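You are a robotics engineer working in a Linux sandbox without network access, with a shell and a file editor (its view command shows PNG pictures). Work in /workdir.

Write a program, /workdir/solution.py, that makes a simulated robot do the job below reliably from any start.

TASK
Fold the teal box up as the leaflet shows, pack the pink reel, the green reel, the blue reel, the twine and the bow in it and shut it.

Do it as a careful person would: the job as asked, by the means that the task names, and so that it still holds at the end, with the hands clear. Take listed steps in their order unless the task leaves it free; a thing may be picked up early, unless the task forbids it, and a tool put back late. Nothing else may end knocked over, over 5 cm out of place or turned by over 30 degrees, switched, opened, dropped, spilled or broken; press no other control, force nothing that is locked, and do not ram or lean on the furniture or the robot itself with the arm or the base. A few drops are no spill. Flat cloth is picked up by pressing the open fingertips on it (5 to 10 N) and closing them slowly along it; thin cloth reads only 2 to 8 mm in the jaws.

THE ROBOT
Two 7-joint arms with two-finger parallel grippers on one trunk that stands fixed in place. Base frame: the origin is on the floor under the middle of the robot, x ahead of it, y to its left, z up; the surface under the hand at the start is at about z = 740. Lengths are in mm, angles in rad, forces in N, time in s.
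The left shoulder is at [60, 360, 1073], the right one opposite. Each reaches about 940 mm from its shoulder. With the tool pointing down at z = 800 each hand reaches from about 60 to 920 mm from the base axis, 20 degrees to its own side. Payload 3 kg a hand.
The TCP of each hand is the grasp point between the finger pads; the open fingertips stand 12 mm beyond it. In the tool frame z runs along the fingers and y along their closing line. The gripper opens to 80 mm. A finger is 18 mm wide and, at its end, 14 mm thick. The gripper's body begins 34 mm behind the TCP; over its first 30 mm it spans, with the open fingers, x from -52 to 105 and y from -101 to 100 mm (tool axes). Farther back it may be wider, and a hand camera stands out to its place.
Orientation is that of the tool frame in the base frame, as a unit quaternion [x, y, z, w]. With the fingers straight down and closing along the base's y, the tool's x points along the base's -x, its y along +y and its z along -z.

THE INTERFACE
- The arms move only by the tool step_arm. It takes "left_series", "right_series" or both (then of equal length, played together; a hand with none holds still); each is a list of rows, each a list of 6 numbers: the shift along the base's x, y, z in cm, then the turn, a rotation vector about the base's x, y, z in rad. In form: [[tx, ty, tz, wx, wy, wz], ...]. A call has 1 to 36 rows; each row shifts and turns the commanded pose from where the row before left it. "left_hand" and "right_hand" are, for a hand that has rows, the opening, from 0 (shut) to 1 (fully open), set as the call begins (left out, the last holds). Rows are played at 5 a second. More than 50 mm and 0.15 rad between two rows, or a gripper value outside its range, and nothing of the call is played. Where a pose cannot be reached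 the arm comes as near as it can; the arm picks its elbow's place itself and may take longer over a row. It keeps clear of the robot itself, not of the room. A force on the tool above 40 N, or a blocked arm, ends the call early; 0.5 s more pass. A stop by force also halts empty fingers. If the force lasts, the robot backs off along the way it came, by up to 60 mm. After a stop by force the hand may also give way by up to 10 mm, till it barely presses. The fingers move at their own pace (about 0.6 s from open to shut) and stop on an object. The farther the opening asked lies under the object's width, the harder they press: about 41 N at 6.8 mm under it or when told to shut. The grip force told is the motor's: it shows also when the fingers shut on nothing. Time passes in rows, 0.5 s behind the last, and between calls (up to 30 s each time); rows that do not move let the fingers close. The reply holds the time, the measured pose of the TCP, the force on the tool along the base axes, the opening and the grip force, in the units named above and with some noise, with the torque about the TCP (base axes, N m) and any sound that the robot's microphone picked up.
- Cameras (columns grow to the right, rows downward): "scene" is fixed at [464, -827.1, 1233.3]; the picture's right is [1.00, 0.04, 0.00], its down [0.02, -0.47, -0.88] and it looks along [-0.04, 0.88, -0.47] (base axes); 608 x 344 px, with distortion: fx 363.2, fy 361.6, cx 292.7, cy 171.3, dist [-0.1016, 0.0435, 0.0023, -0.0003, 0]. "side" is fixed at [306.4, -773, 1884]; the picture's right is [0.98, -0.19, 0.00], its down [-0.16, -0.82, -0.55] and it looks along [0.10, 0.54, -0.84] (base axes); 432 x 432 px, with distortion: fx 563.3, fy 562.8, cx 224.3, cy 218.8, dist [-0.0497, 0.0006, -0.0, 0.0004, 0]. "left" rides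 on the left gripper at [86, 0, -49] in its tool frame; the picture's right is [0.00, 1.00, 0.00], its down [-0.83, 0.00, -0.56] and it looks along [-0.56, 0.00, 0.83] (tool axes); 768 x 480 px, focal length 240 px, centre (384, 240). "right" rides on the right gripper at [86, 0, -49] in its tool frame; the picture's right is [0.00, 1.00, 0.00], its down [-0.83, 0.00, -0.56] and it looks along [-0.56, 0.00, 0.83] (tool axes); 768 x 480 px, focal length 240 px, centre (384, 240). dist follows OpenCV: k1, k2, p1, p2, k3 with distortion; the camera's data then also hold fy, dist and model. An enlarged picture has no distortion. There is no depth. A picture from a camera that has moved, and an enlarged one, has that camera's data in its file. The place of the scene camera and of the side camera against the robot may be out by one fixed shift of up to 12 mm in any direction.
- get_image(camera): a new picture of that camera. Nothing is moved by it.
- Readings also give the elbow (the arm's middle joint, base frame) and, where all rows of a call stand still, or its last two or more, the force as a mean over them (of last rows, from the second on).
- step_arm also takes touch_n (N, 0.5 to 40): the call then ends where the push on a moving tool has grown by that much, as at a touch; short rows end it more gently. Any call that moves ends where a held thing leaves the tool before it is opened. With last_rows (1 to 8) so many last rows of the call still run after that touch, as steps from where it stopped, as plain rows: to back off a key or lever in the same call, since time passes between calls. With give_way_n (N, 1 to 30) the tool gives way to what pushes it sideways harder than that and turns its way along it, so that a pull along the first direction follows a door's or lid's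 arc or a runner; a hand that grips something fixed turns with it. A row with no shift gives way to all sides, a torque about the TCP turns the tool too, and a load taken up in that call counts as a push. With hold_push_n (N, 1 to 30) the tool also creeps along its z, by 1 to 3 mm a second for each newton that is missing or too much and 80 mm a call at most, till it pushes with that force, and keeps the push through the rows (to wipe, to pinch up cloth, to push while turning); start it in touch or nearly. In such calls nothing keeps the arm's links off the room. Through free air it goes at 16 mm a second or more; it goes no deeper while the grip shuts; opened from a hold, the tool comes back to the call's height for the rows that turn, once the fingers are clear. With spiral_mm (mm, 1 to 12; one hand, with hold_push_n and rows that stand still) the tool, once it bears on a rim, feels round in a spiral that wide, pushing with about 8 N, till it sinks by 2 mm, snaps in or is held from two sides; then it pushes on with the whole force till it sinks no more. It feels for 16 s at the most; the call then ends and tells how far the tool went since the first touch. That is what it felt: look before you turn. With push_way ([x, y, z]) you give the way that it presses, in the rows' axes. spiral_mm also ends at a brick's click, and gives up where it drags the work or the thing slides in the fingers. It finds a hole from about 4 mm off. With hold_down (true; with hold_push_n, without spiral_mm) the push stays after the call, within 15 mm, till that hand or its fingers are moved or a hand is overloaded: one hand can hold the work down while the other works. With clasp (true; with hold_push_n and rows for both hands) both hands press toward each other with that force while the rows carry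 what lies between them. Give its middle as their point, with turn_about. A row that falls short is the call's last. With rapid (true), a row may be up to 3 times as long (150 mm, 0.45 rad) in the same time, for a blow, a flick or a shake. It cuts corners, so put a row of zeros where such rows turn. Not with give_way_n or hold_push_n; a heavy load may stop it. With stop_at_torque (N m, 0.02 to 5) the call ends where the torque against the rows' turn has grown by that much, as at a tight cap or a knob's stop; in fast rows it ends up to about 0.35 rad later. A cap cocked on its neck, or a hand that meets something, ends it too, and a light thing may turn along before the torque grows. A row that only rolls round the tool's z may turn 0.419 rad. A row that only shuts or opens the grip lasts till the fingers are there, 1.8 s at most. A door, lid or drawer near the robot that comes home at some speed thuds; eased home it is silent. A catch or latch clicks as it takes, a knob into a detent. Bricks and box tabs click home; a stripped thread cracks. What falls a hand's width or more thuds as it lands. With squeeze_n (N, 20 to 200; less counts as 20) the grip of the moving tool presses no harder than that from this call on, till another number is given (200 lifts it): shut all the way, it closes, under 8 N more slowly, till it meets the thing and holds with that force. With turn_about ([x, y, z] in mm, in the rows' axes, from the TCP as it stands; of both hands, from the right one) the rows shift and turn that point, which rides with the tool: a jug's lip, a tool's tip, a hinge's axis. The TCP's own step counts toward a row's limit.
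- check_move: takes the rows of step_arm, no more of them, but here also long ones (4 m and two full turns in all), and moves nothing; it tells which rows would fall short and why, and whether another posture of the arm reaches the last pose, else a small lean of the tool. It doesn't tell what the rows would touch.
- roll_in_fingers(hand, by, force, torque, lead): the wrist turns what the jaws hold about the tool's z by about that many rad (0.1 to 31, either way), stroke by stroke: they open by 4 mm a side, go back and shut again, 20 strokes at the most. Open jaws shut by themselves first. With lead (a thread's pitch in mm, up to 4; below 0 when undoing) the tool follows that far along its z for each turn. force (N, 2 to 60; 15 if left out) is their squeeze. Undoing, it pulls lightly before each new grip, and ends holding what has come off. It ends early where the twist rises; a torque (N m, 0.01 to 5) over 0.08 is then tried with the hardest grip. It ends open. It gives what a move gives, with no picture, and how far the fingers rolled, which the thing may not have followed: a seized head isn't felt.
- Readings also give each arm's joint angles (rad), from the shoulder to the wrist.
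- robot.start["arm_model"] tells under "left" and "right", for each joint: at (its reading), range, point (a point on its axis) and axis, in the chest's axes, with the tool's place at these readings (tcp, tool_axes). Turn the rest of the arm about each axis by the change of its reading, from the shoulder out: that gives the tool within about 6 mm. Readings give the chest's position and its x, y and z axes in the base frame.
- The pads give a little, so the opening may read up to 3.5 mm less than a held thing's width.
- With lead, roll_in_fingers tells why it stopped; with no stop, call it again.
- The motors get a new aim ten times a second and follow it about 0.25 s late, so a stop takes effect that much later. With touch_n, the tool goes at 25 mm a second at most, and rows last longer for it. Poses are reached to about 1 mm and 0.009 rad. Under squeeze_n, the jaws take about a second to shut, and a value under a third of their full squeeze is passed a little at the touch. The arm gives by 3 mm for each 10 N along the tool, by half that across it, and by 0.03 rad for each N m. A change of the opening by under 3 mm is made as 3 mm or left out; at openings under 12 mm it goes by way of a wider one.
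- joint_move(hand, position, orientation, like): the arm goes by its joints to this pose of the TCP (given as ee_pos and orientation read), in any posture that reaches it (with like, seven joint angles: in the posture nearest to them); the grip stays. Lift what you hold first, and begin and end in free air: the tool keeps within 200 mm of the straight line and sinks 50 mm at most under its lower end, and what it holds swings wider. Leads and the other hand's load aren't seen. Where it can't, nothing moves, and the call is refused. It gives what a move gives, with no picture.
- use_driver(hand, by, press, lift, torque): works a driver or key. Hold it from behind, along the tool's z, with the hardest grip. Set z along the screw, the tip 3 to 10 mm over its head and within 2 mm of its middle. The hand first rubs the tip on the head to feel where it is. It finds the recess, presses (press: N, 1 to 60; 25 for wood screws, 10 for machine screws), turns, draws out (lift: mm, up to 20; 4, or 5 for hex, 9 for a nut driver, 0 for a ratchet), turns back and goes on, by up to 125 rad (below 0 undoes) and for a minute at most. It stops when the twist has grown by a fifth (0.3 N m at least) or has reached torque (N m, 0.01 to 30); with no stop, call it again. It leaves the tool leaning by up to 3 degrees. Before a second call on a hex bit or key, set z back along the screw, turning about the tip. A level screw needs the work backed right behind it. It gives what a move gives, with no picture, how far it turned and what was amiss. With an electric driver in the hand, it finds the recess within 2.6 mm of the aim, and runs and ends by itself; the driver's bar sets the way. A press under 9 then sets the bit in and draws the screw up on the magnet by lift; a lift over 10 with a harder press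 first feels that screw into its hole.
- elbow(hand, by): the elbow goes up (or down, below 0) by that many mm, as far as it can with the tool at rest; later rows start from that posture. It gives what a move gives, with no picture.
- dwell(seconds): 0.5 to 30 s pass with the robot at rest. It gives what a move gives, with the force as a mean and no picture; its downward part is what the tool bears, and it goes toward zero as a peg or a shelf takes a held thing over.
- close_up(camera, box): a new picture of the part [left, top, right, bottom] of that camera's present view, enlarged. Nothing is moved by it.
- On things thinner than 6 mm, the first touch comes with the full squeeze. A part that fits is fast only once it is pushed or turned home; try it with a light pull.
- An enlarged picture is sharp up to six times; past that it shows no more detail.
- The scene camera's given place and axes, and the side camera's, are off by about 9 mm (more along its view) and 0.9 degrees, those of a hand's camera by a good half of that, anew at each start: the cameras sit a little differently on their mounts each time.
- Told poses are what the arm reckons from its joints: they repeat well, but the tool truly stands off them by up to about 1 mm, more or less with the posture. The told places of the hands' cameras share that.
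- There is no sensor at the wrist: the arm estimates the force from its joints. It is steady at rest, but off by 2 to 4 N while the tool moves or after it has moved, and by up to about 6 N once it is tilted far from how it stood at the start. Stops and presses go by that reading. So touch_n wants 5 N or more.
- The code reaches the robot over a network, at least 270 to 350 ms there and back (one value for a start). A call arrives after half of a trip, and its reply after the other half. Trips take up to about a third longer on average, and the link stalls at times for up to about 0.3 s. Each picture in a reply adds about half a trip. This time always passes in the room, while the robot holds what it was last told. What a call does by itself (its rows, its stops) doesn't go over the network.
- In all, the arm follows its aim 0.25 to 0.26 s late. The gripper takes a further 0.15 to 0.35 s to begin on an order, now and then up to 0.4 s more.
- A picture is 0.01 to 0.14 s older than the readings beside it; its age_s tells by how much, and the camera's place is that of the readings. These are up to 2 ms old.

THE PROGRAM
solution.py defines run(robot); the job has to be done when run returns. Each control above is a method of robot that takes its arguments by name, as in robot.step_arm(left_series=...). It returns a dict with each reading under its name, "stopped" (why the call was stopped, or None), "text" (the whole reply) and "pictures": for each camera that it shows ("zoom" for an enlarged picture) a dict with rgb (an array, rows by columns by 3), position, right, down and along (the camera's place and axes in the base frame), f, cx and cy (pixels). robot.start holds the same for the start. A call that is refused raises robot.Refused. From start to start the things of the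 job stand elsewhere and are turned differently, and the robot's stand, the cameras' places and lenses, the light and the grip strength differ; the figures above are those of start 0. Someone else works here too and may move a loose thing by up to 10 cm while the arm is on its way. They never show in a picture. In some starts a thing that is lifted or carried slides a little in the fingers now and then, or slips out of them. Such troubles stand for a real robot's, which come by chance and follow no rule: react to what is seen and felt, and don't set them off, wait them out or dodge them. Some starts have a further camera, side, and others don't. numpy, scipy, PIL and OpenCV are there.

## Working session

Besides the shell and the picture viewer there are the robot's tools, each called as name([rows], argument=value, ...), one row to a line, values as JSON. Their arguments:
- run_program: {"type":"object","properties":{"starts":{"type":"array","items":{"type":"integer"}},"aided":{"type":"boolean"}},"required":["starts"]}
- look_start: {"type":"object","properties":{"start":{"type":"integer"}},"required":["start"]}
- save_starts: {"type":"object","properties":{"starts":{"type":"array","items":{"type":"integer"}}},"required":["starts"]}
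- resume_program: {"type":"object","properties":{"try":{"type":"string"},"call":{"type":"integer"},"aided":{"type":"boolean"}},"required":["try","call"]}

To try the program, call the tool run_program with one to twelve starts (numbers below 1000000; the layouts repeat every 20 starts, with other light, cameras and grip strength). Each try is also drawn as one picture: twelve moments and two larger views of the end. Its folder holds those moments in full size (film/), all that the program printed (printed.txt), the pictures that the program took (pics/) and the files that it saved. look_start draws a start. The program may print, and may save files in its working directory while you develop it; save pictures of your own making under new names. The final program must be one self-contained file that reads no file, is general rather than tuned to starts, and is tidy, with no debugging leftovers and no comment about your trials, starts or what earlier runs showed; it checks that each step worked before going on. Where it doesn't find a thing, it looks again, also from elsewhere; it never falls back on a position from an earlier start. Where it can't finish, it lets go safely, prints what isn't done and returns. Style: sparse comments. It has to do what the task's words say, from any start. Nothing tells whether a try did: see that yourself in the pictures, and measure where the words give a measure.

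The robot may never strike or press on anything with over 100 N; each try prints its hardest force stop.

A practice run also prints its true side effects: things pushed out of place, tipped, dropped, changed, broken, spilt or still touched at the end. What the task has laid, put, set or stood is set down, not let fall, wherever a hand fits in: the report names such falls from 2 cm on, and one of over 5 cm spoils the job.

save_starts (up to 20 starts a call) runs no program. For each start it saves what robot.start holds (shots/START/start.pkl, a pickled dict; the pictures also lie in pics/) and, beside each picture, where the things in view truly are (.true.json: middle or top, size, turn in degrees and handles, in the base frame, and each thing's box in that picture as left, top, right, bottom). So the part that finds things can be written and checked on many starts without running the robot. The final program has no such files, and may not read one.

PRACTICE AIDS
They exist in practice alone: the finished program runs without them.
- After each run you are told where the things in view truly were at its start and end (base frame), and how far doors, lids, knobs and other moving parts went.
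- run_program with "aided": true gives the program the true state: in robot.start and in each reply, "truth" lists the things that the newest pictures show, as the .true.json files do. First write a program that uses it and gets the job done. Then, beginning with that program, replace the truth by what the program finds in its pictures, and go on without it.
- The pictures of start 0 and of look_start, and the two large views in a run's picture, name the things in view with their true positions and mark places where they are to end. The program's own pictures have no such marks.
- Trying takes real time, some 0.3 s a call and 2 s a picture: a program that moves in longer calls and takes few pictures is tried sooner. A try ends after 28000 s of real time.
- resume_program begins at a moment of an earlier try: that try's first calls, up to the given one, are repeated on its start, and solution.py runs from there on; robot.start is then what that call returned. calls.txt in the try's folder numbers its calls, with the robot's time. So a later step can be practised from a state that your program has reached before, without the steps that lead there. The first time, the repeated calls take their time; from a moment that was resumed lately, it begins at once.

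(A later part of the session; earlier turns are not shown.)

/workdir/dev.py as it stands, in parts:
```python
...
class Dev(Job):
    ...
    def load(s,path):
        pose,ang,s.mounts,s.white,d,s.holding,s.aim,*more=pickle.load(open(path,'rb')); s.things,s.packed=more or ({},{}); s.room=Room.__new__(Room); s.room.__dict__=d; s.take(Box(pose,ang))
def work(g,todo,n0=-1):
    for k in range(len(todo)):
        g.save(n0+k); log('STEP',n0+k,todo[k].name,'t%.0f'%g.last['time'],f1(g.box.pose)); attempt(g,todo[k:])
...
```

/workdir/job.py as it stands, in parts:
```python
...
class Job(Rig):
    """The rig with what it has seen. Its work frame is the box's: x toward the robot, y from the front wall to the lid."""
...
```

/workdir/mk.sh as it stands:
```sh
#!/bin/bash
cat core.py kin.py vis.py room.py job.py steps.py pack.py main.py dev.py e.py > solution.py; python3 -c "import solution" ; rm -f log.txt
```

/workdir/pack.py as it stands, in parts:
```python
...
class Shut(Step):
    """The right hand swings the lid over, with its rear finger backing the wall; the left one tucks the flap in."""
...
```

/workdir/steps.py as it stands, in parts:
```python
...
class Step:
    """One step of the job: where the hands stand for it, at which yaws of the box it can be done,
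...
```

```bash
cd /workdir && cut -c3-170 runs/082_start134/log.txt | sed -n 3,44p; tail -4 runs/082_start134/log.txt | cut -c1-200
```

```text
look v0 l moved[-0.1,0.3,-0.0] err[0.3,-0.6,-0.2] top=83/81 flap=50/50 inner=96/97 front=89/91 fe-=90/91 fe+=90/94 s-=89/87 s+=89/88 lid=5/10
  t1303 sink L[-0.3,-80.8,75.2] e[-0.3,0.2,0.2] F[-0.9,-1.1,-0.1] g80 
  t1306 go L[-0.5,-81.0,65.3] e[0.0,0.0,0.0] F[-0.6,-2.2,0.6] g80 touch
  t1310 go L[-0.5,-81.3,64.6] e[-1.4,0.8,-0.7] F[-1.1,-0.6,17.5] g80 
  t1314 hop r 3.9s sw38 e[0.0,0.6,0.5] q[-1.7,0.7,1.4,2.3,-0.2,0.9,-3.3] 
  t1315 transit l[-0.6,-82.0,64.2] e[-1.5,0.1,-1.1] F[1.3,-2.4,19.0] g80 R[-0.1,345.5,200.4] e[-0.1,-0.2,0.4] F[-0.6,2.6,-1.3] g80 
look v1 r moved[-1.4,1.4,-0.6] err[1.7,-2.0,-0.9] top=83/81 inner=96/97 front=90/91 fe-=90/91 flap=50/51 s-=89/86 s+=89/89 be+=94/94 be-=92/92
  t1320 sink l[-1.2,-80.7,64.1] e[-1.5,-0.0,-1.2] F[-1.1,-1.5,18.4] g80 R[0.5,345.3,58.5] e[0.5,-0.5,-0.1] F[0.8,1.7,1.6] g80 
  t1323 go l[-1.2,-80.8,64.1] e[-1.5,-0.1,-1.2] F[-1.3,-1.3,18.0] g80 R[0.1,301.9,68.3] e[0.1,0.5,0.2] F[0.9,2.2,-0.2] g80 
  t1323 peek lid=6 flap=75 top=83 box[-1.7,2.0,1.0] tilt0
  t1325 go l[-1.2,-80.8,64.1] e[-1.5,-0.1,-1.2] F[-1.7,-1.0,17.8] g80 R[0.3,291.8,86.5] e[0.3,0.7,0.1] F[-0.3,2.4,0.3] g80 
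  t1325 peek lid=7 flap=63 top=83 box[-1.7,2.0,1.0] tilt0
  t1327 go l[-1.2,-80.8,64.1] e[-1.5,-0.1,-1.2] F[-1.0,-1.3,18.4] g80 R[0.9,279.9,103.0] e[0.9,0.6,-0.3] F[-0.5,2.3,1.3] g80 
  t1327 peek lid=7 flap=56 top=83 box[-1.7,2.0,2.0] tilt0
  t1329 go l[-1.2,-80.8,64.0] e[-1.5,-0.1,-1.3] F[-1.7,-1.2,18.0] g80 R[0.5,266.3,118.9] e[0.5,0.4,0.0] F[1.6,3.8,-1.3] g80 
  t1329 peek lid=7 flap=50 top=83 box[-1.7,2.0,2.0] tilt0
  t1331 go l[-1.2,-80.8,64.0] e[-1.5,-0.1,-1.3] F[-1.6,-1.4,17.7] g80 R[0.5,250.3,132.5] e[0.5,-0.5,-0.4] F[0.7,1.9,-0.1] g80 
  t1331 peek lid=8 flap=50 top=83 box[-1.7,2.0,2.0] tilt0
  t1334 go l[-1.2,-80.9,64.0] e[-1.5,-0.2,-1.3] F[-1.2,-1.8,18.0] g80 R[-0.0,234.1,145.0] e[-0.0,-0.1,-0.2] F[1.1,0.8,-0.1] g80 
  t1334 peek lid=9 flap=50 top=83 box[-1.7,2.0,2.0] tilt0
  t1336 go l[-1.2,-81.0,64.0] e[-1.5,-0.3,-1.3] F[-1.0,-1.9,18.2] g80 R[0.4,216.6,155.7] e[0.4,0.3,0.1] F[1.1,0.2,-1.3] g80 
  t1336 peek lid=10 flap=50 top=83 box[-1.7,2.0,2.0] tilt0
  t1338 go l[-1.2,-81.0,64.0] e[-1.5,-0.3,-1.3] F[-0.4,-2.7,18.6] g80 R[0.3,196.8,164.3] e[0.3,-0.6,0.2] F[-1.5,2.2,-2.4] g80 
  t1338 peek lid=12 flap=50 top=83 box[-1.7,2.0,2.0] tilt0
  t1340 go l[-1.2,-81.0,64.0] e[-1.5,-0.3,-1.3] F[-0.9,-2.0,18.2] g80 R[0.3,177.6,170.1] e[0.3,0.0,-0.3] F[0.8,1.2,0.6] g80 
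  t1340 peek lid=13 flap=50 top=83 box[-1.7,2.0,2.0] tilt0
  t1342 go l[-1.1,-81.1,64.0] e[-1.4,-0.4,-1.3] F[-0.3,-2.6,18.5] g80 R[0.2,156.9,174.4] e[0.2,-0.2,-0.2] F[-0.4,3.0,-1.5] g80 
  t1342 peek lid=13 flap=50 top=83 box[-1.7,2.0,2.0] tilt0
  t1344 go l[-1.1,-81.0,64.0] e[-1.4,-0.3,-1.3] F[-0.9,-2.0,18.1] g80 R[-0.3,136.3,176.5] e[-0.3,-0.0,0.1] F[-1.1,2.7,-1.3] g80 
  t1344 peek lid=13 flap=50 top=83 box[-1.7,2.0,2.0] tilt0
  t1346 go l[-1.1,-81.0,64.0] e[-1.4,-0.3,-1.3] F[-0.4,-2.3,18.9] g80 R[-0.5,115.8,176.1] e[-0.5,0.5,0.1] F[0.7,1.6,-1.5] g80 
  t1346 peek lid=13 flap=50 top=83 box[-1.7,2.0,2.0] tilt0
  t1348 go l[-1.1,-80.9,64.0] e[-1.4,-0.2,-1.3] F[-0.7,-1.9,18.2] g80 R[-0.5,106.1,175.1] e[-0.5,0.1,0.2] F[0.5,3.3,-1.3] g80 
  t1348 peek lid=13 flap=50 top=83 box[-1.7,2.0,2.0] tilt0
  t1350 go l[-1.1,-81.0,64.0] e[-1.4,-0.3,-1.3] F[-0.6,-2.2,18.4] g80 R[-0.3,90.6,171.3] e[-0.3,0.3,0.1] F[-0.0,1.7,-0.4] g80 
  t1350 peek lid=18 flap=50 top=83 box[-1.7,2.0,2.0] tilt0
  t1354 go l[-1.1,-80.9,64.0] e[-1.4,-0.2,-1.3] F[-0.8,-2.1,18.4] g80 R[-0.4,88.5,138.5] e[-0.4,0.3,0.5] F[0.6,1.8,1.8] g80 
  t1354 peek back=91 lid=24 flap=50 top=83 box[-1.7,2.0,1.0] tilt0
  t1356 go l[-1.1,-80.9,64.0] e[-1.4,-0.2,-1.3] F[-0.7,-2.1,18.2] g80 R[-0.8,93.4,107.3] e[-0.8,0.8,0.9] F[-0.5,1.8,1.4] g80 
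  t1356 peek back=91 lid=30 top=83 box[-1.7,2.0,1.0] tilt0
  t1358 go l[-1.1,-81.0,64.0] e[-1.4,-0.3,-1.3] F[-0.8,-2.2,18.1] g80 R[-0.8,85.8,103.1] e[-0.8,0.8,1.2] F[0.8,3.1,0.2] g80 
  t1358 peek back=91 lid=36 top=83 box[-1.7,2.0,2.0] tilt0
  look v3 l moved[1.5,-8.7,-0.3] err[-0.5,2.1,0.2] top=83/80 lid=94/91 inner=96/97 front=89/89 flap=86/70 w+=93/93 s+=90/89 fe-=90/91 be+=90/94
RESULT True
    t1442 go L[62.3,-78.6,274.8] e[0.4,0.4,-0.2] F[-0.2,0.8,2.2] g80 
    t1444 go R[0.4,321.6,244.9] e[0.1,0.5,-0.2] F[1.1,1.5,-1.2] g80 
```

```bash
cd /workdir
sed -i 's/station(L, 0, -81, 68, -90, 35, -90)/station(L, 0, -80.5, 68, -90, 35, -90)/' pack.py; cat > e.py <<'EOF'
def main(g):
    aim=dict(g.aim); g.load('/workdir/runs/079_start134/state_16.pkl'); g.aim=aim; g.holding=None
    Shut.stations[0][1][1]=-84
    work(g,[Shut()],16)
EOF
./mk.sh
```

```text
(no output)
```

resume_program(try="079_start134", call=581, aided=true)

```text
start 134: the program ran to its end; ended at 1394 s after 38 calls; force stops 0; side effects: none; picture: runs/083_start134/film.png
truly, at the start (base frame, mm): teal box middle [537.0, -229.0, 741.0], turned 143.0 degrees; pink reel middle [498.0, 235.0, 757.0], turned 119.0 degrees; teal box inside top [536.0, -230.0, 743.0], turned 143.0 degrees; green reel middle [500.0, 144.0, 757.0], turned 119.0 degrees; blue reel middle [425.0, 194.0, 757.0], turned 119.0 degrees; twine middle [426.0, 104.0, 757.0], turned 119.0 degrees; bow middle [351.0, 154.0, 757.0], turned 119.0 degrees; gift wrap work board middle [444.0, 159.0, 744.0], turned 119.0 degrees; teal box front wall middle [600.0, -145.0, 741.0], turned to -0.0 degrees (shut 90.0, open 0.0); teal box left side middle [625.0, -296.0, 741.0], turned to 0.0 degrees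 (shut 90.0, open 0.0); teal box left front ear middle [689.0, -210.0, 741.0], turned to -0.0 degrees (shut 90.0, open 0.0); teal box wall top middle [617.0, -124.0, 741.0], turned to -0.0 degrees (shut 90.0, open 0.0); teal box inner wall middle [633.0, -103.0, 741.0], turned to 0.0 degrees (shut 90.0, open 0.0); box leaflet middle [838.0, -81.0, 873.0], turned -75.0 degrees; teal box back wall middle [473.0, -313.0, 741.0], turned to -0.0 degrees (shut 90.0, open 0.0); teal box right side middle [449.0, -163.0, 741.0], turned to 0.0 degrees (shut 90.0, open 0.0)
truly, at the end (base frame, mm): teal box middle [544.0, -101.0, 741.0], turned 180.0 degrees; pink reel middle [509.0, -150.0, 752.0], turned 118.0 degrees; teal box inside top [544.0, -103.0, 743.0], turned 180.0 degrees; blue reel middle [490.0, -89.0, 752.0], turned 119.0 degrees; bow middle [543.0, -62.0, 752.0], turned 118.0 degrees; teal box wall top middle [544.0, -22.0, 789.0], turned to 82.8 degrees (shut 90.0, open 0.0); teal box lid middle [544.0, -108.0, 787.0], turned to 93.7 degrees (shut 90.0, open 0.0); teal box lid flap middle [544.0, -31.0, 766.0], turned to 85.9 degrees (shut 90.0, open 0.0); teal box inner wall middle [544.0, -26.0, 766.0], turned to 96.3 degrees (shut 90.0, open 0.0); teal box front wall middle [544.0, -19.0, 765.0], turned to 89.4 degrees (shut 90.0, open 0.0); teal box right lid wing middle [462.0, -105.0, 769.0], turned to 92.9 degrees (shut 90.0, open 0.0); teal box right side middle [457.0, -101.0, 765.0], turned to 89.4 degrees (shut 90.0, open 0.0); teal box right back ear middle [483.0, -179.0, 765.0], turned to 89.6 degrees (shut 90.0, open 0.0); teal box left side middle [630.0, -101.0, 765.0], turned to 89.4 degrees (shut 90.0, open 0.0); teal box back wall middle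 [543.0, -184.0, 765.0], turned to 87.4 degrees (shut 90.0, open 0.0); gift wrap work board middle [444.0, 159.0, 744.0], turned 119.0 degrees
truly, parts that move: teal box front wall turns from 90 (shut) to 0 (open) degrees: -0 at the start, -0 to 89.4 on the way, 89.4 at the end; teal box left side turns from 90 (shut) to 0 (open) degrees: 0 at the start, 0 to 89.4 on the way, 89.4 at the end; teal box left front ear turns from 90 (shut) to 0 (open) degrees: -0 at the start, -0 to 89.6 on the way, 89.6 at the end; teal box wall top turns from 90 (shut) to 0 (open) degrees: -0 at the start, -0 to 82.8 on the way, 82.8 at the end; teal box inner wall turns from 90 (shut) to 0 (open) degrees: 0 at the start, 0 to 96.4 on the way, 96.3 at the end; teal box back wall turns from 90 (shut) to 0 (open) degrees: -0 at the start, -0 to 90.6 on the way, 87.4 at the end; teal box right side turns from 90 (shut) to 0 (open) degrees: 0 at the start, 0 to 89.4 on the way, 89.4 at the end; teal box lid flap turns from 90 (shut) to 0 (open) degrees: 50.3 at the start, 50.3 to 102.6 on the way, 85.9 at the end
DONE t1394
```

```bash
cd /workdir && d=$(ls -d runs/*_start134 | tail -1); echo $d; cut -c3-170 $d/log.txt | sed -n 4,20p; tail -4 $d/log.txt | cut -c1-200; grep -E " 93[0-4]\.[0-9]" runs/079_start134/calls.txt
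```

```text
runs/083_start134
look v0 l moved[0.1,0.1,-0.0] err[0.2,-0.4,-0.2] top=83/81 flap=50/50 inner=96/97 front=89/91 fe+=90/94 fe-=90/91 s+=89/88 s-=89/87 lid=5/10
  t1303 sink L[-0.0,-83.8,74.9] e[-0.0,0.2,-0.1] F[-0.1,-0.9,-0.3] g80 
  t1307 go L[-0.6,-84.2,63.2] e[0.0,0.0,0.0] F[-1.5,-1.1,1.2] g80 touch
  t1310 go L[-0.7,-84.5,62.7] e[-1.5,0.8,-0.5] F[-1.7,-0.4,18.1] g80 
  t1314 hop r 3.8s sw38 e[0.2,-0.3,0.2] q[-1.7,0.7,1.4,2.3,-0.2,0.9,-3.3] 
  t1316 transit l[-0.6,-84.5,62.6] e[-1.4,0.8,-0.6] F[-1.5,-1.0,18.2] g80 R[0.4,345.3,200.4] e[0.4,-0.3,0.4] F[-0.7,2.2,-1.1] g80 
look v1 r moved[-1.7,1.6,-0.6] err[1.9,-1.9,-0.9] top=83/81 front=89/91 inner=96/97 fe-=90/91 flap=50/51 s-=89/86 s+=89/89 be+=94/94 be-=92/92
  t1321 sink l[-1.4,-83.1,62.5] e[-1.4,0.7,-0.7] F[-1.3,-1.4,18.1] g80 R[0.3,345.6,59.3] e[0.3,-0.0,0.3] F[1.6,2.0,0.4] g80 
  t1333 go l[-1.2,-83.2,62.4] e[-1.2,0.6,-0.8] F[-1.2,-1.4,17.7] g80 R[-0.3,106.0,175.3] e[-0.3,-0.1,0.4] F[0.9,2.2,0.2] g80 
  t1339 go l[-1.2,-83.4,62.3] e[-1.2,0.4,-0.9] F[-0.8,-2.1,17.8] g80 R[-0.8,78.1,98.0] e[-0.8,0.1,1.4] F[0.5,3.2,-0.1] g80 
  t1341 go L[0.1,-149.9,87.7] e[0.1,0.1,-7.3] F[-0.9,0.8,-0.6] g40 r[-1.0,78.2,97.5] e[-1.0,0.2,0.9] F[3.2,1.3,0.5] g80 
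  t1345 go l[0.3,-150.0,87.0] e[0.2,-0.1,-0.7] F[-0.2,0.9,-0.1] g30 R[-0.6,55.3,66.8] e[-0.6,0.1,1.3] F[1.1,2.7,0.0] g80 
look v2 l moved[1.0,5.9,0.7] err[0.9,-0.9,-0.2] back=91/90 lid=66/67 flap=50/51 be+=94/94 be-=92/92 top=83/81 front=89/91 inner=96/97 w+=94/93
  t1348 go l[-0.4,-144.0,87.0] e[0.3,-0.1,-0.7] F[-0.2,1.0,-0.1] g30 R[-0.3,61.5,64.6] e[-0.3,0.7,1.2] F[0.9,2.7,0.5] g80 
  t1350 go L[-0.2,-109.3,103.3] e[-0.2,0.1,-0.7] F[-0.3,-0.0,-0.7] g30 r[-0.4,61.5,64.6] e[-0.4,0.7,1.2] F[0.5,2.6,0.6] g80 
  t1358 go L[-0.2,-72.6,72.6] e[-0.2,-0.1,-1.2] F[-0.6,-3.7,-0.7] g30 r[-0.8,61.4,64.3] e[-0.8,0.6,0.9] F[1.4,5.2,-1.9] g80 
  t1360 attempt L[-0.3,-75.6,63.5] e[-0.3,-0.3,-0.6] F[-1.0,-4.1,2.6] g30 R[-1.3,60.6,54.8] e[-1.3,1.0,1.1] F[1.6,5.8,3.8] g80 
    t1387 transit L[60.2,-70.0,220.7] e[0.2,-0.0,0.7] F[-0.8,-0.1,0.3] g80 
  look v3 l moved[1.2,-6.1,-0.3] err[-0.3,-1.8,-0.4] top=83/80 lid=94/94 flap=86/86 inner=96/97 front=89/93 w+=93/91 s+=89/89 fe-=90/91 be+=90/94
    t1392 go L[61.8,-76.1,274.7] e[0.1,-0.2,-0.9] F[0.4,1.4,-0.3] g80 
    t1394 go R[-0.0,324.2,245.0] e[0.3,0.5,0.1] F[-0.5,2.1,-1.8] g80 
410 931.8 s step_arm
411 933.1 s dwell
412 933.5 s get_image
```

```bash
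cd /workdir && wc -l *.py && cat e.py && cat mk.sh
```

```text
    32 bench.py
    19 clr.py
   255 core.py
    86 dev.py
     4 e.py
     4 ed.py
    97 fake.py
    16 final.py
   190 job.py
   117 kin.py
     6 lk.py
    36 main.py
    23 mont.py
    56 off.py
    47 p.py
   301 pack.py
    12 rect.py
   128 room.py
  1748 solution.py
   337 steps.py
    13 t1.py
    11 t10.py
     7 t11.py
    15 t12.py
    20 t13.py
     7 t14.py
    19 t15.py
    12 t16.py
    16 t17.py
    16 t18.py
    26 t19.py
     9 t2.py
    21 t20.py
    23 t21.py
    28 t22.py
     9 t3.py
    29 t4.py
    21 t4b.py
    24 t5.py
    24 t6.py
     5 t7.py
    10 t8.py
    12 t9.py
    24 top.py
   294 vis.py
  4209 total
def main(g):
    aim=dict(g.aim); g.load('/workdir/runs/079_start134/state_16.pkl'); g.aim=aim; g.holding=None
    Shut.stations[0][1][1]=-84
    work(g,[Shut()],16)
#!/bin/bash
cat core.py kin.py vis.py room.py job.py steps.py pack.py main.py dev.py e.py > solution.py; python3 -c "import solution" ; rm -f log.txt
```

```bash
cd /workdir && cat core.py kin.py
```

```text
from collections import namedtuple
from contextlib import suppress

import cv2
import numpy as np
from scipy.spatial.transform import Rotation as Rot

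L, R = 'left', 'right'
SIDE = {L: 1, R: -1}
TABLE = 740.0
NEAREST, FARTHEST = 322.0, 782.0  # the wrist's level distance from its shoulder
HOVER, HIGH = 130.0, 350.0
UP = np.array([0.0, 0.0, 1.0])


def vec(*v):
    return np.array(v, float)


def unit(v):
    v = np.asarray(v, float)
    return v / np.linalg.norm(v)


def turn(axis, deg):
    return Rot.from_rotvec(unit(axis) * np.radians(deg)).as_matrix()


def sind(a):
    return np.sin(np.radians(a))


def cosd(a):
    return np.cos(np.radians(a))


def down(azimuth, lean=0.0, toward=0.0):
    """Fingers down, the camera on the side `azimuth`, the wrist leaning toward the side `toward`."""
    x = vec(cosd(azimuth), sind(azimuth), 0)
    upright = np.c_[x, np.cross(-UP, x), -UP]
    return turn((-sind(toward), cosd(toward), 0), lean) @ upright


def other(hand):
    return R if hand == L else L


class Trouble(Exception):
    pass


class Overload(Trouble):
    pass


class Rig:
    """Both arms, commanded in a work frame that lies on the table."""

    def __init__(self, robot):
        self.robot = robot
        self.last, self.clicks = robot.start, 0
        self.origin, self.axes = vec(0, 0, TABLE), np.eye(3)
        self.aim = {h: self.measured(h) for h in (L, R)}
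        self.arms = {h: Arm(robot.start, h) for h in (L, R)}

    def call(self, control, **args):
        self.last = getattr(self.robot, control)(**args)
        self.clicks += self.last['text'].partition('heard:')[2].count('click')

    def set_frame(self, x, y, yaw):
        self.origin, self.axes = vec(x, y, TABLE), turn(UP, yaw)

    def measured(self, hand):
        return (np.array(self.last[hand + '_ee_pos'], float),
                Rot.from_quat(self.last[hand + '_orientation']).as_matrix())

    def in_frame(self, p):
        return self.axes.T @ (p - self.origin)

    def pos(self, hand):
        return self.in_frame(self.measured(hand)[0])

    def aim_pos(self, hand):
        return self.in_frame(self.aim[hand][0])

    def aim_rot(self, hand):
        return self.axes.T @ self.aim[hand][1]

    def force(self, hand):
        return self.axes.T @ np.array(self.last[hand + '_force'], float)

    def width(self, hand):
        return self.last[hand + '_grip_width']

    def joints(self, hand):
        return np.array(self.last[hand + '_joint angles'], float)

    def from_shoulder(self, hand, p):
        return (p - self.in_frame(vec(60, 360 * SIDE[hand], 0))) * (1, 1, 0)

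    def beyond_reach(self, hand, p):
        """How far a place is too far (above 0) or too near (below 0) for the upright hand."""
        radius = np.linalg.norm(self.from_shoulder(hand, p))
        return radius - np.clip(radius, NEAREST + 4, FARTHEST)

    def reaching(self, hand, p, rot):
        """The rotation, leaning as much as the arm needs to get to p."""
        lean = np.clip(self.beyond_reach(hand, p) / 3.6, -20, 20)
        return turn(np.cross(self.from_shoulder(hand, p), UP), lean) @ rot

    def within_reach(self, hand, p, radius=760):
        line = self.from_shoulder(hand, p)
        return p - line + unit(line) * np.clip(np.linalg.norm(line), 360, radius)

    def outward(self, hand):
        return unit(self.from_shoulder(hand, self.pos(hand)))

    def rows(self, hand, way):
        """Poses, one a row, through way points (position, rotation or None, mm a row)."""
        p0, r0 = self.aim[hand]
        poses = []
        for point in way:
            p, r, step = (*point, 40.0)[:3]
            p1 = self.origin + self.axes @ np.asarray(p, float)
            r1 = r0 if r is None else self.axes @ r
            rv = Rot.from_matrix(r1 @ r0.T).as_rotvec()
            if np.linalg.norm(rv) > 2 and Rot.from_rotvec(rv / 2).apply(r0[:, 0])[1] * SIDE[hand] < -0.5:
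                rv -= 2 * np.pi * unit(rv)  # the camera cannot pass on the other hand's side
            n = int(max(1, np.ceil(np.linalg.norm(p1 - p0) / step), np.ceil(np.linalg.norm(rv) / 0.13)))
            poses += [(p0 + (p1 - p0) * k / n, Rot.from_rotvec(rv * k / n).as_matrix() @ r0)
                      for k in range(1, n + 1)]
            p0, r0 = p1, r1
        return poses

    def check_apart(self, paths):
        """Refuses paths {hand: joint angles} on which the arms would meet."""
        bodies = [[self.arms[h].spheres(q) for q in [self.joints(h)] + paths.get(h, [])] for h in (L, R)]
        gaps = [gap_between(*[b[min(i, len(b) - 1)] for b in bodies]) for i in range(max(map(len, bodies)))]
        if min(gaps) < min(gaps[0] - 2, 0):
            raise Trouble('the arms would run into each other')

    def stop(self, hands):
        """Why the last call ended early, or None."""
        why = self.last['stopped'] or ('out of reach' if 'out of reach' in self.last['text'] else None)
        if why:
            for hand in hands:
                self.sync(hand)
            if 'passed its limit' in why:
                raise Overload('a hand met more force than it should')
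        return why

    def move(self, ways, grip=None, rest=0, **options):
        """Plays the ways {hand: way points}; gives why the move was stopped, or None."""
        plan = {h: self.rows(h, way) for h, way in ways.items()}
        n = max(len(p) for p in plan.values()) + rest
        plan = {h: p + p[-1:] * (n - len(p)) for h, p in plan.items()}
        self.check_apart({h: self.arms[h].follow(self.joints(h), poses) for h, poses in plan.items()})
        for i in range(0, n, 36):
            args = dict(options)
            for h, poses in plan.items():
                series = []
                for p, r in poses[i:i + 36]:
                    p0, r0 = self.aim[h]
                    series.append(np.r_[(p - p0) / 10, Rot.from_matrix(r @ r0.T).as_rotvec()].tolist())
                    self.aim[h] = (p, r)
                args[h + '_series'] = series
                if grip and h in grip:
                    args[h + '_hand'] = float(np.clip(grip[h] / 80, 0, 1))
            self.call('step_arm', **args)
            why = self.stop(plan)
            if why:
                return why
        return None

    def go(self, hand, *way, grip=None, **options):
        return self.move({hand: way}, None if grip is None else {hand: grip}, **options)

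    def sync(self, hand):
        self.aim[hand] = self.measured(hand)

    def travel(self, ways, grip=None):
        """A move through free air that has to arrive."""
        for _ in range(2):
            why = self.move(ways, grip, rest=1)
            late = [h for h in ways if np.linalg.norm(self.measured(h)[0] - self.aim[h][0]) > 2.5]
            if not why and not late:
                return
            if why and 'force' in why:
                break
            for h in late:
                self.sync(h)
            ways = {h: way[-1:] for h, way in ways.items()}
        raise Trouble('an arm did not get where it was sent')

    def hop(self, hand, way, swivel):
        """Follows the way by joint moves, with the elbow swung outward by so many degrees."""
        arm, poses = self.arms[hand], self.rows(hand, way)
        path = arm.follow(self.joints(hand), poses, swivel)
        if len(path) < len(poses):
            raise Trouble('a place is out of reach')
        self.check_apart({hand: path})
        for k in arm.hops([self.joints(hand)] + path):
            pos, rot = poses[k - 1]
            try:
                self.call('joint_move', hand=hand, position=pos.tolist(), like=path[k - 1].tolist(),
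                          orientation=Rot.from_matrix(rot).as_quat().tolist())
                self.aim[hand] = pos, rot
            except self.robot.Refused:
                self.travel({hand: [(self.in_frame(pos), self.axes.T @ rot)]})
            if self.stop([hand]):
                raise Trouble('an arm did not get where it was sent')

    def transit(self, hand, way, grip=None):
        """A long move through free air. The elbow stays outward, which keeps the forearm off the other arm."""
        if self.joints(hand)[1] < 0:  # swung out while the upper arm leans back, the shoulder would end at its limit
            above = self.within_reach(hand, vec(*self.aim_pos(hand)[:2], HIGH), 720)
            stretched = self.in_frame(vec(720, 360 * SIDE[hand], TABLE + HIGH))
            self.hop(hand, [(above, None), (stretched, down(-90 * SIDE[hand]))], 0)
            way = [(above, None), *way]
        self.hop(hand, way, 35)
        self.travel({hand: way[-1:]}, None if grip is None else {hand: grip})

    def hover(self, hand, p, rot, grip, height):
        self.transit(hand, [(vec(p[0], p[1], height), rot)], grip)

    def sink(self, hand, p, rot):
        above = vec(p[0], p[1], self.aim_pos(hand)[2])
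        self.travel({hand: [(above, rot), (p + 30 * UP, rot, 25), (p + 6 * UP, rot, 12), (p, rot, 3)]})

    def rise(self, hand, to=130.0):
        """Takes the hand straight up, out of any contact."""
        def lift():
            p = self.aim_pos(hand)
            self.go(hand, (p + 24 * UP, None, 8), (vec(p[0], p[1], max(to, p[2] + 40)), None), rest=2)

        try:
            lift()
        except Overload:
            lift()
        self.sync(hand)

    def touch(self, hand, way, reach, step=0.7, force=6.0):
        """Feels along `way`; gives the TCP's place at the touch, or None."""
        why = self.go(hand, (self.aim_pos(hand) + unit(way) * reach, None, step), touch_n=force)
        return self.pos(hand) if why and 'force' in why else None

    def press(self, hand, bias=(0, 0), reach=14.0, force=24.0):
        """Comes down on the work and keeps pressing it to the table."""
        p = self.touch(hand, -UP, reach, step=1.0)
        if p is None:
            raise Trouble('nothing was felt under the holding hand')
        shift = vec(*bias, 0) - 0.1 * force * self.outward(hand)
        self.go(hand, (p + shift, None, np.linalg.norm(shift) / 9.5), rest=2,
                hold_push_n=force, hold_down=True, push_way=[0, 0, -1])
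        return p


FOREARM = [(330, 0, 58), (270, 0, 58), (215, 0, 56), (170, 40, 45), (120, 70, 38), (60, 82, 42), (0, 80, 50)]
HAND = ([(0, 0, -245, 46), (0, 0, -165, 46), (0, 0, -125, 46), (0, 65, -125, 32), (0, -65, -125, 32), (86, 0, -49, 22),
         (55, 0, -80, 15), (-34, 0, -82, 22), (0, 0, -5, 20)]
        + [(0, y, z, 30) for y in (-72, -36, 0, 36, 72) for z in (-62, -92)])


class Arm:
    """An arm's kinematics and its outline as spheres, in the base frame."""

    def __init__(self, start, hand):
        model, chest = start['arm_model'][hand], np.array(start['chest position'])
        self.zero, self.limits = np.array(model['at']), np.array(model['range'])
        self.points, self.axes = np.array(model['point']) + chest, np.array([unit(a) for a in model['axis']])
        self.tcp, self.tool = np.array(model['tcp']) + chest, np.array(model['tool_axes']).T
        self.inward = 1 if hand == R else -1

    def chain(self, q):
        """The joints' points and axes and the tool's place and axes."""
        rot, shift, points, axes = np.eye(3), np.zeros(3), [], []
        steps = Rot.from_rotvec(self.axes * (q - self.zero)[:, None]).as_matrix()
        for point, axis, step in zip(self.points, self.axes, steps):
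            points.append(rot @ point + shift)
            axes.append(rot @ axis)
            rot = rot @ step
            shift = points[-1] - rot @ point
        return np.array(points), np.array(axes), rot @ self.tcp + shift, rot @ self.tool

    def jacobian(self, q):
        points, axes, tcp, tool = self.chain(q)
        return np.c_[np.cross(axes, tcp - points), 300 * axes].T, tcp, tool

    def solve(self, pos, rot, q, within=0.5):
        """The joint angles nearest to q for this pose, or None."""
        free = np.ones(7)
        for _ in range(40):
            jac, tcp, tool = self.jacobian(q)
            miss = np.r_[pos - tcp, 300 * Rot.from_matrix(rot @ tool.T).as_rotvec()]
            if np.linalg.norm(miss) < within:
                return q
            jac *= free
            step = jac.T @ np.linalg.solve(jac @ jac.T + 100 * np.eye(6), miss)
            wanted = q + step / max(1, np.abs(step).max() / 0.4)
            q = np.clip(wanted, *self.limits.T)
            free[q != wanted] = 0
        return None

    def follow(self, q, poses, swivel=None):
        """The joint angles along the poses, as far as they can be reached."""
        path = []
        for pos, rot in poses:
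            q = self.solve(pos, rot, q)
            if q is None:
                break
            if swivel is not None:
                q = self.swing(q, swivel)
            path.append(q)
        return path

    def hops(self, path, stray=9.0):
        """The numbers of a few postures of the path between which joint moves keep the tool near its way."""
        def keeps_to_way(i, j):
            way = np.concatenate([np.linspace(a, b, 12) for a, b in zip(places[i:j], places[i + 1:])])
            made = np.array([self.chain(q)[2] for q in np.linspace(path[i], path[j], 7)])
            return np.linalg.norm(made[:, None] - way, axis=2).min(1).max() < stray

        places, chosen = [self.chain(q)[2] for q in path], [0]
        for j in range(2, len(path)):
            if not keeps_to_way(chosen[-1], j):
                chosen.append(j - 1)
        return chosen[1:] + [len(path) - 1]

    def swivel(self, q):
        """How many degrees the elbow is swung outward about the line from shoulder to wrist."""
        points = self.chain(q)[0]
        line, elbow = unit(points[5] - points[1]), points[3] - points[1]
        left = unit(np.cross(UP, line))
        return np.degrees(np.arctan2(-self.inward * elbow @ left, elbow @ np.cross(line, left)))

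    def swing(self, q, swivel):
        """The posture with the same tool pose whose swivel comes nearest to the one given."""
        _, pos, rot = self.jacobian(q)
        for _ in range(60):
            now = self.swivel(q)
            if abs(swivel - now) < 1:
                break
            idle = np.linalg.svd(self.jacobian(q)[0])[2][-1]
            rate = (self.swivel(q + 0.01 * idle) - now) / 0.01
            ahead = self.solve(pos, rot, q + idle * np.clip((swivel - now) / rate, -0.1, 0.1))
            if ahead is None or self.room(ahead) < min(0.08, self.room(q)):
                break
            q = ahead
        return q

    def room(self, q):
        return min((q - self.limits[:, 0]).min(), (self.limits[:, 1] - q).min())

    def spheres(self, q):
        points, axes, tcp, tool = self.chain(q)
        elbow, wrist, side = points[3], points[5], axes[5] * self.inward
        fore = axes[4] * np.sign(axes[4] @ (elbow - wrist))
        head = tcp - 207 * tool[:, 2]
        body = [(points[1] - z * UP, 90) for z in (0, 120, 240)] + [((points[1] + elbow) / 2, 70), (elbow, 75)]
        body += [(wrist + t * fore + s * side, r) for t, s, r in FOREARM]
        body += [(wrist + (head - wrist) * k + 5 * side, 50) for k in (0, 0.5, 1)]
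        body += [(tcp + tool @ vec(*p), r) for *p, r in HAND]
        return np.array([p for p, _ in body]), np.array([r for _, r in body], float)


def finger_spheres(pos, rot, gap):
    spots = [(0, s * (gap / 2 + y), z, r) for s in (1, -1) for y, z, r in ((6, 3, 16), (12, -12, 19), (16, -27, 22))]
    return np.array([pos + rot @ vec(*p) for *p, _ in spots]), np.array([r for *_, r in spots], float)


def gap_between(a, b):
    return (np.linalg.norm(a[0][:, None] - b[0], axis=2) - a[1][:, None] - b[1]).min()
```

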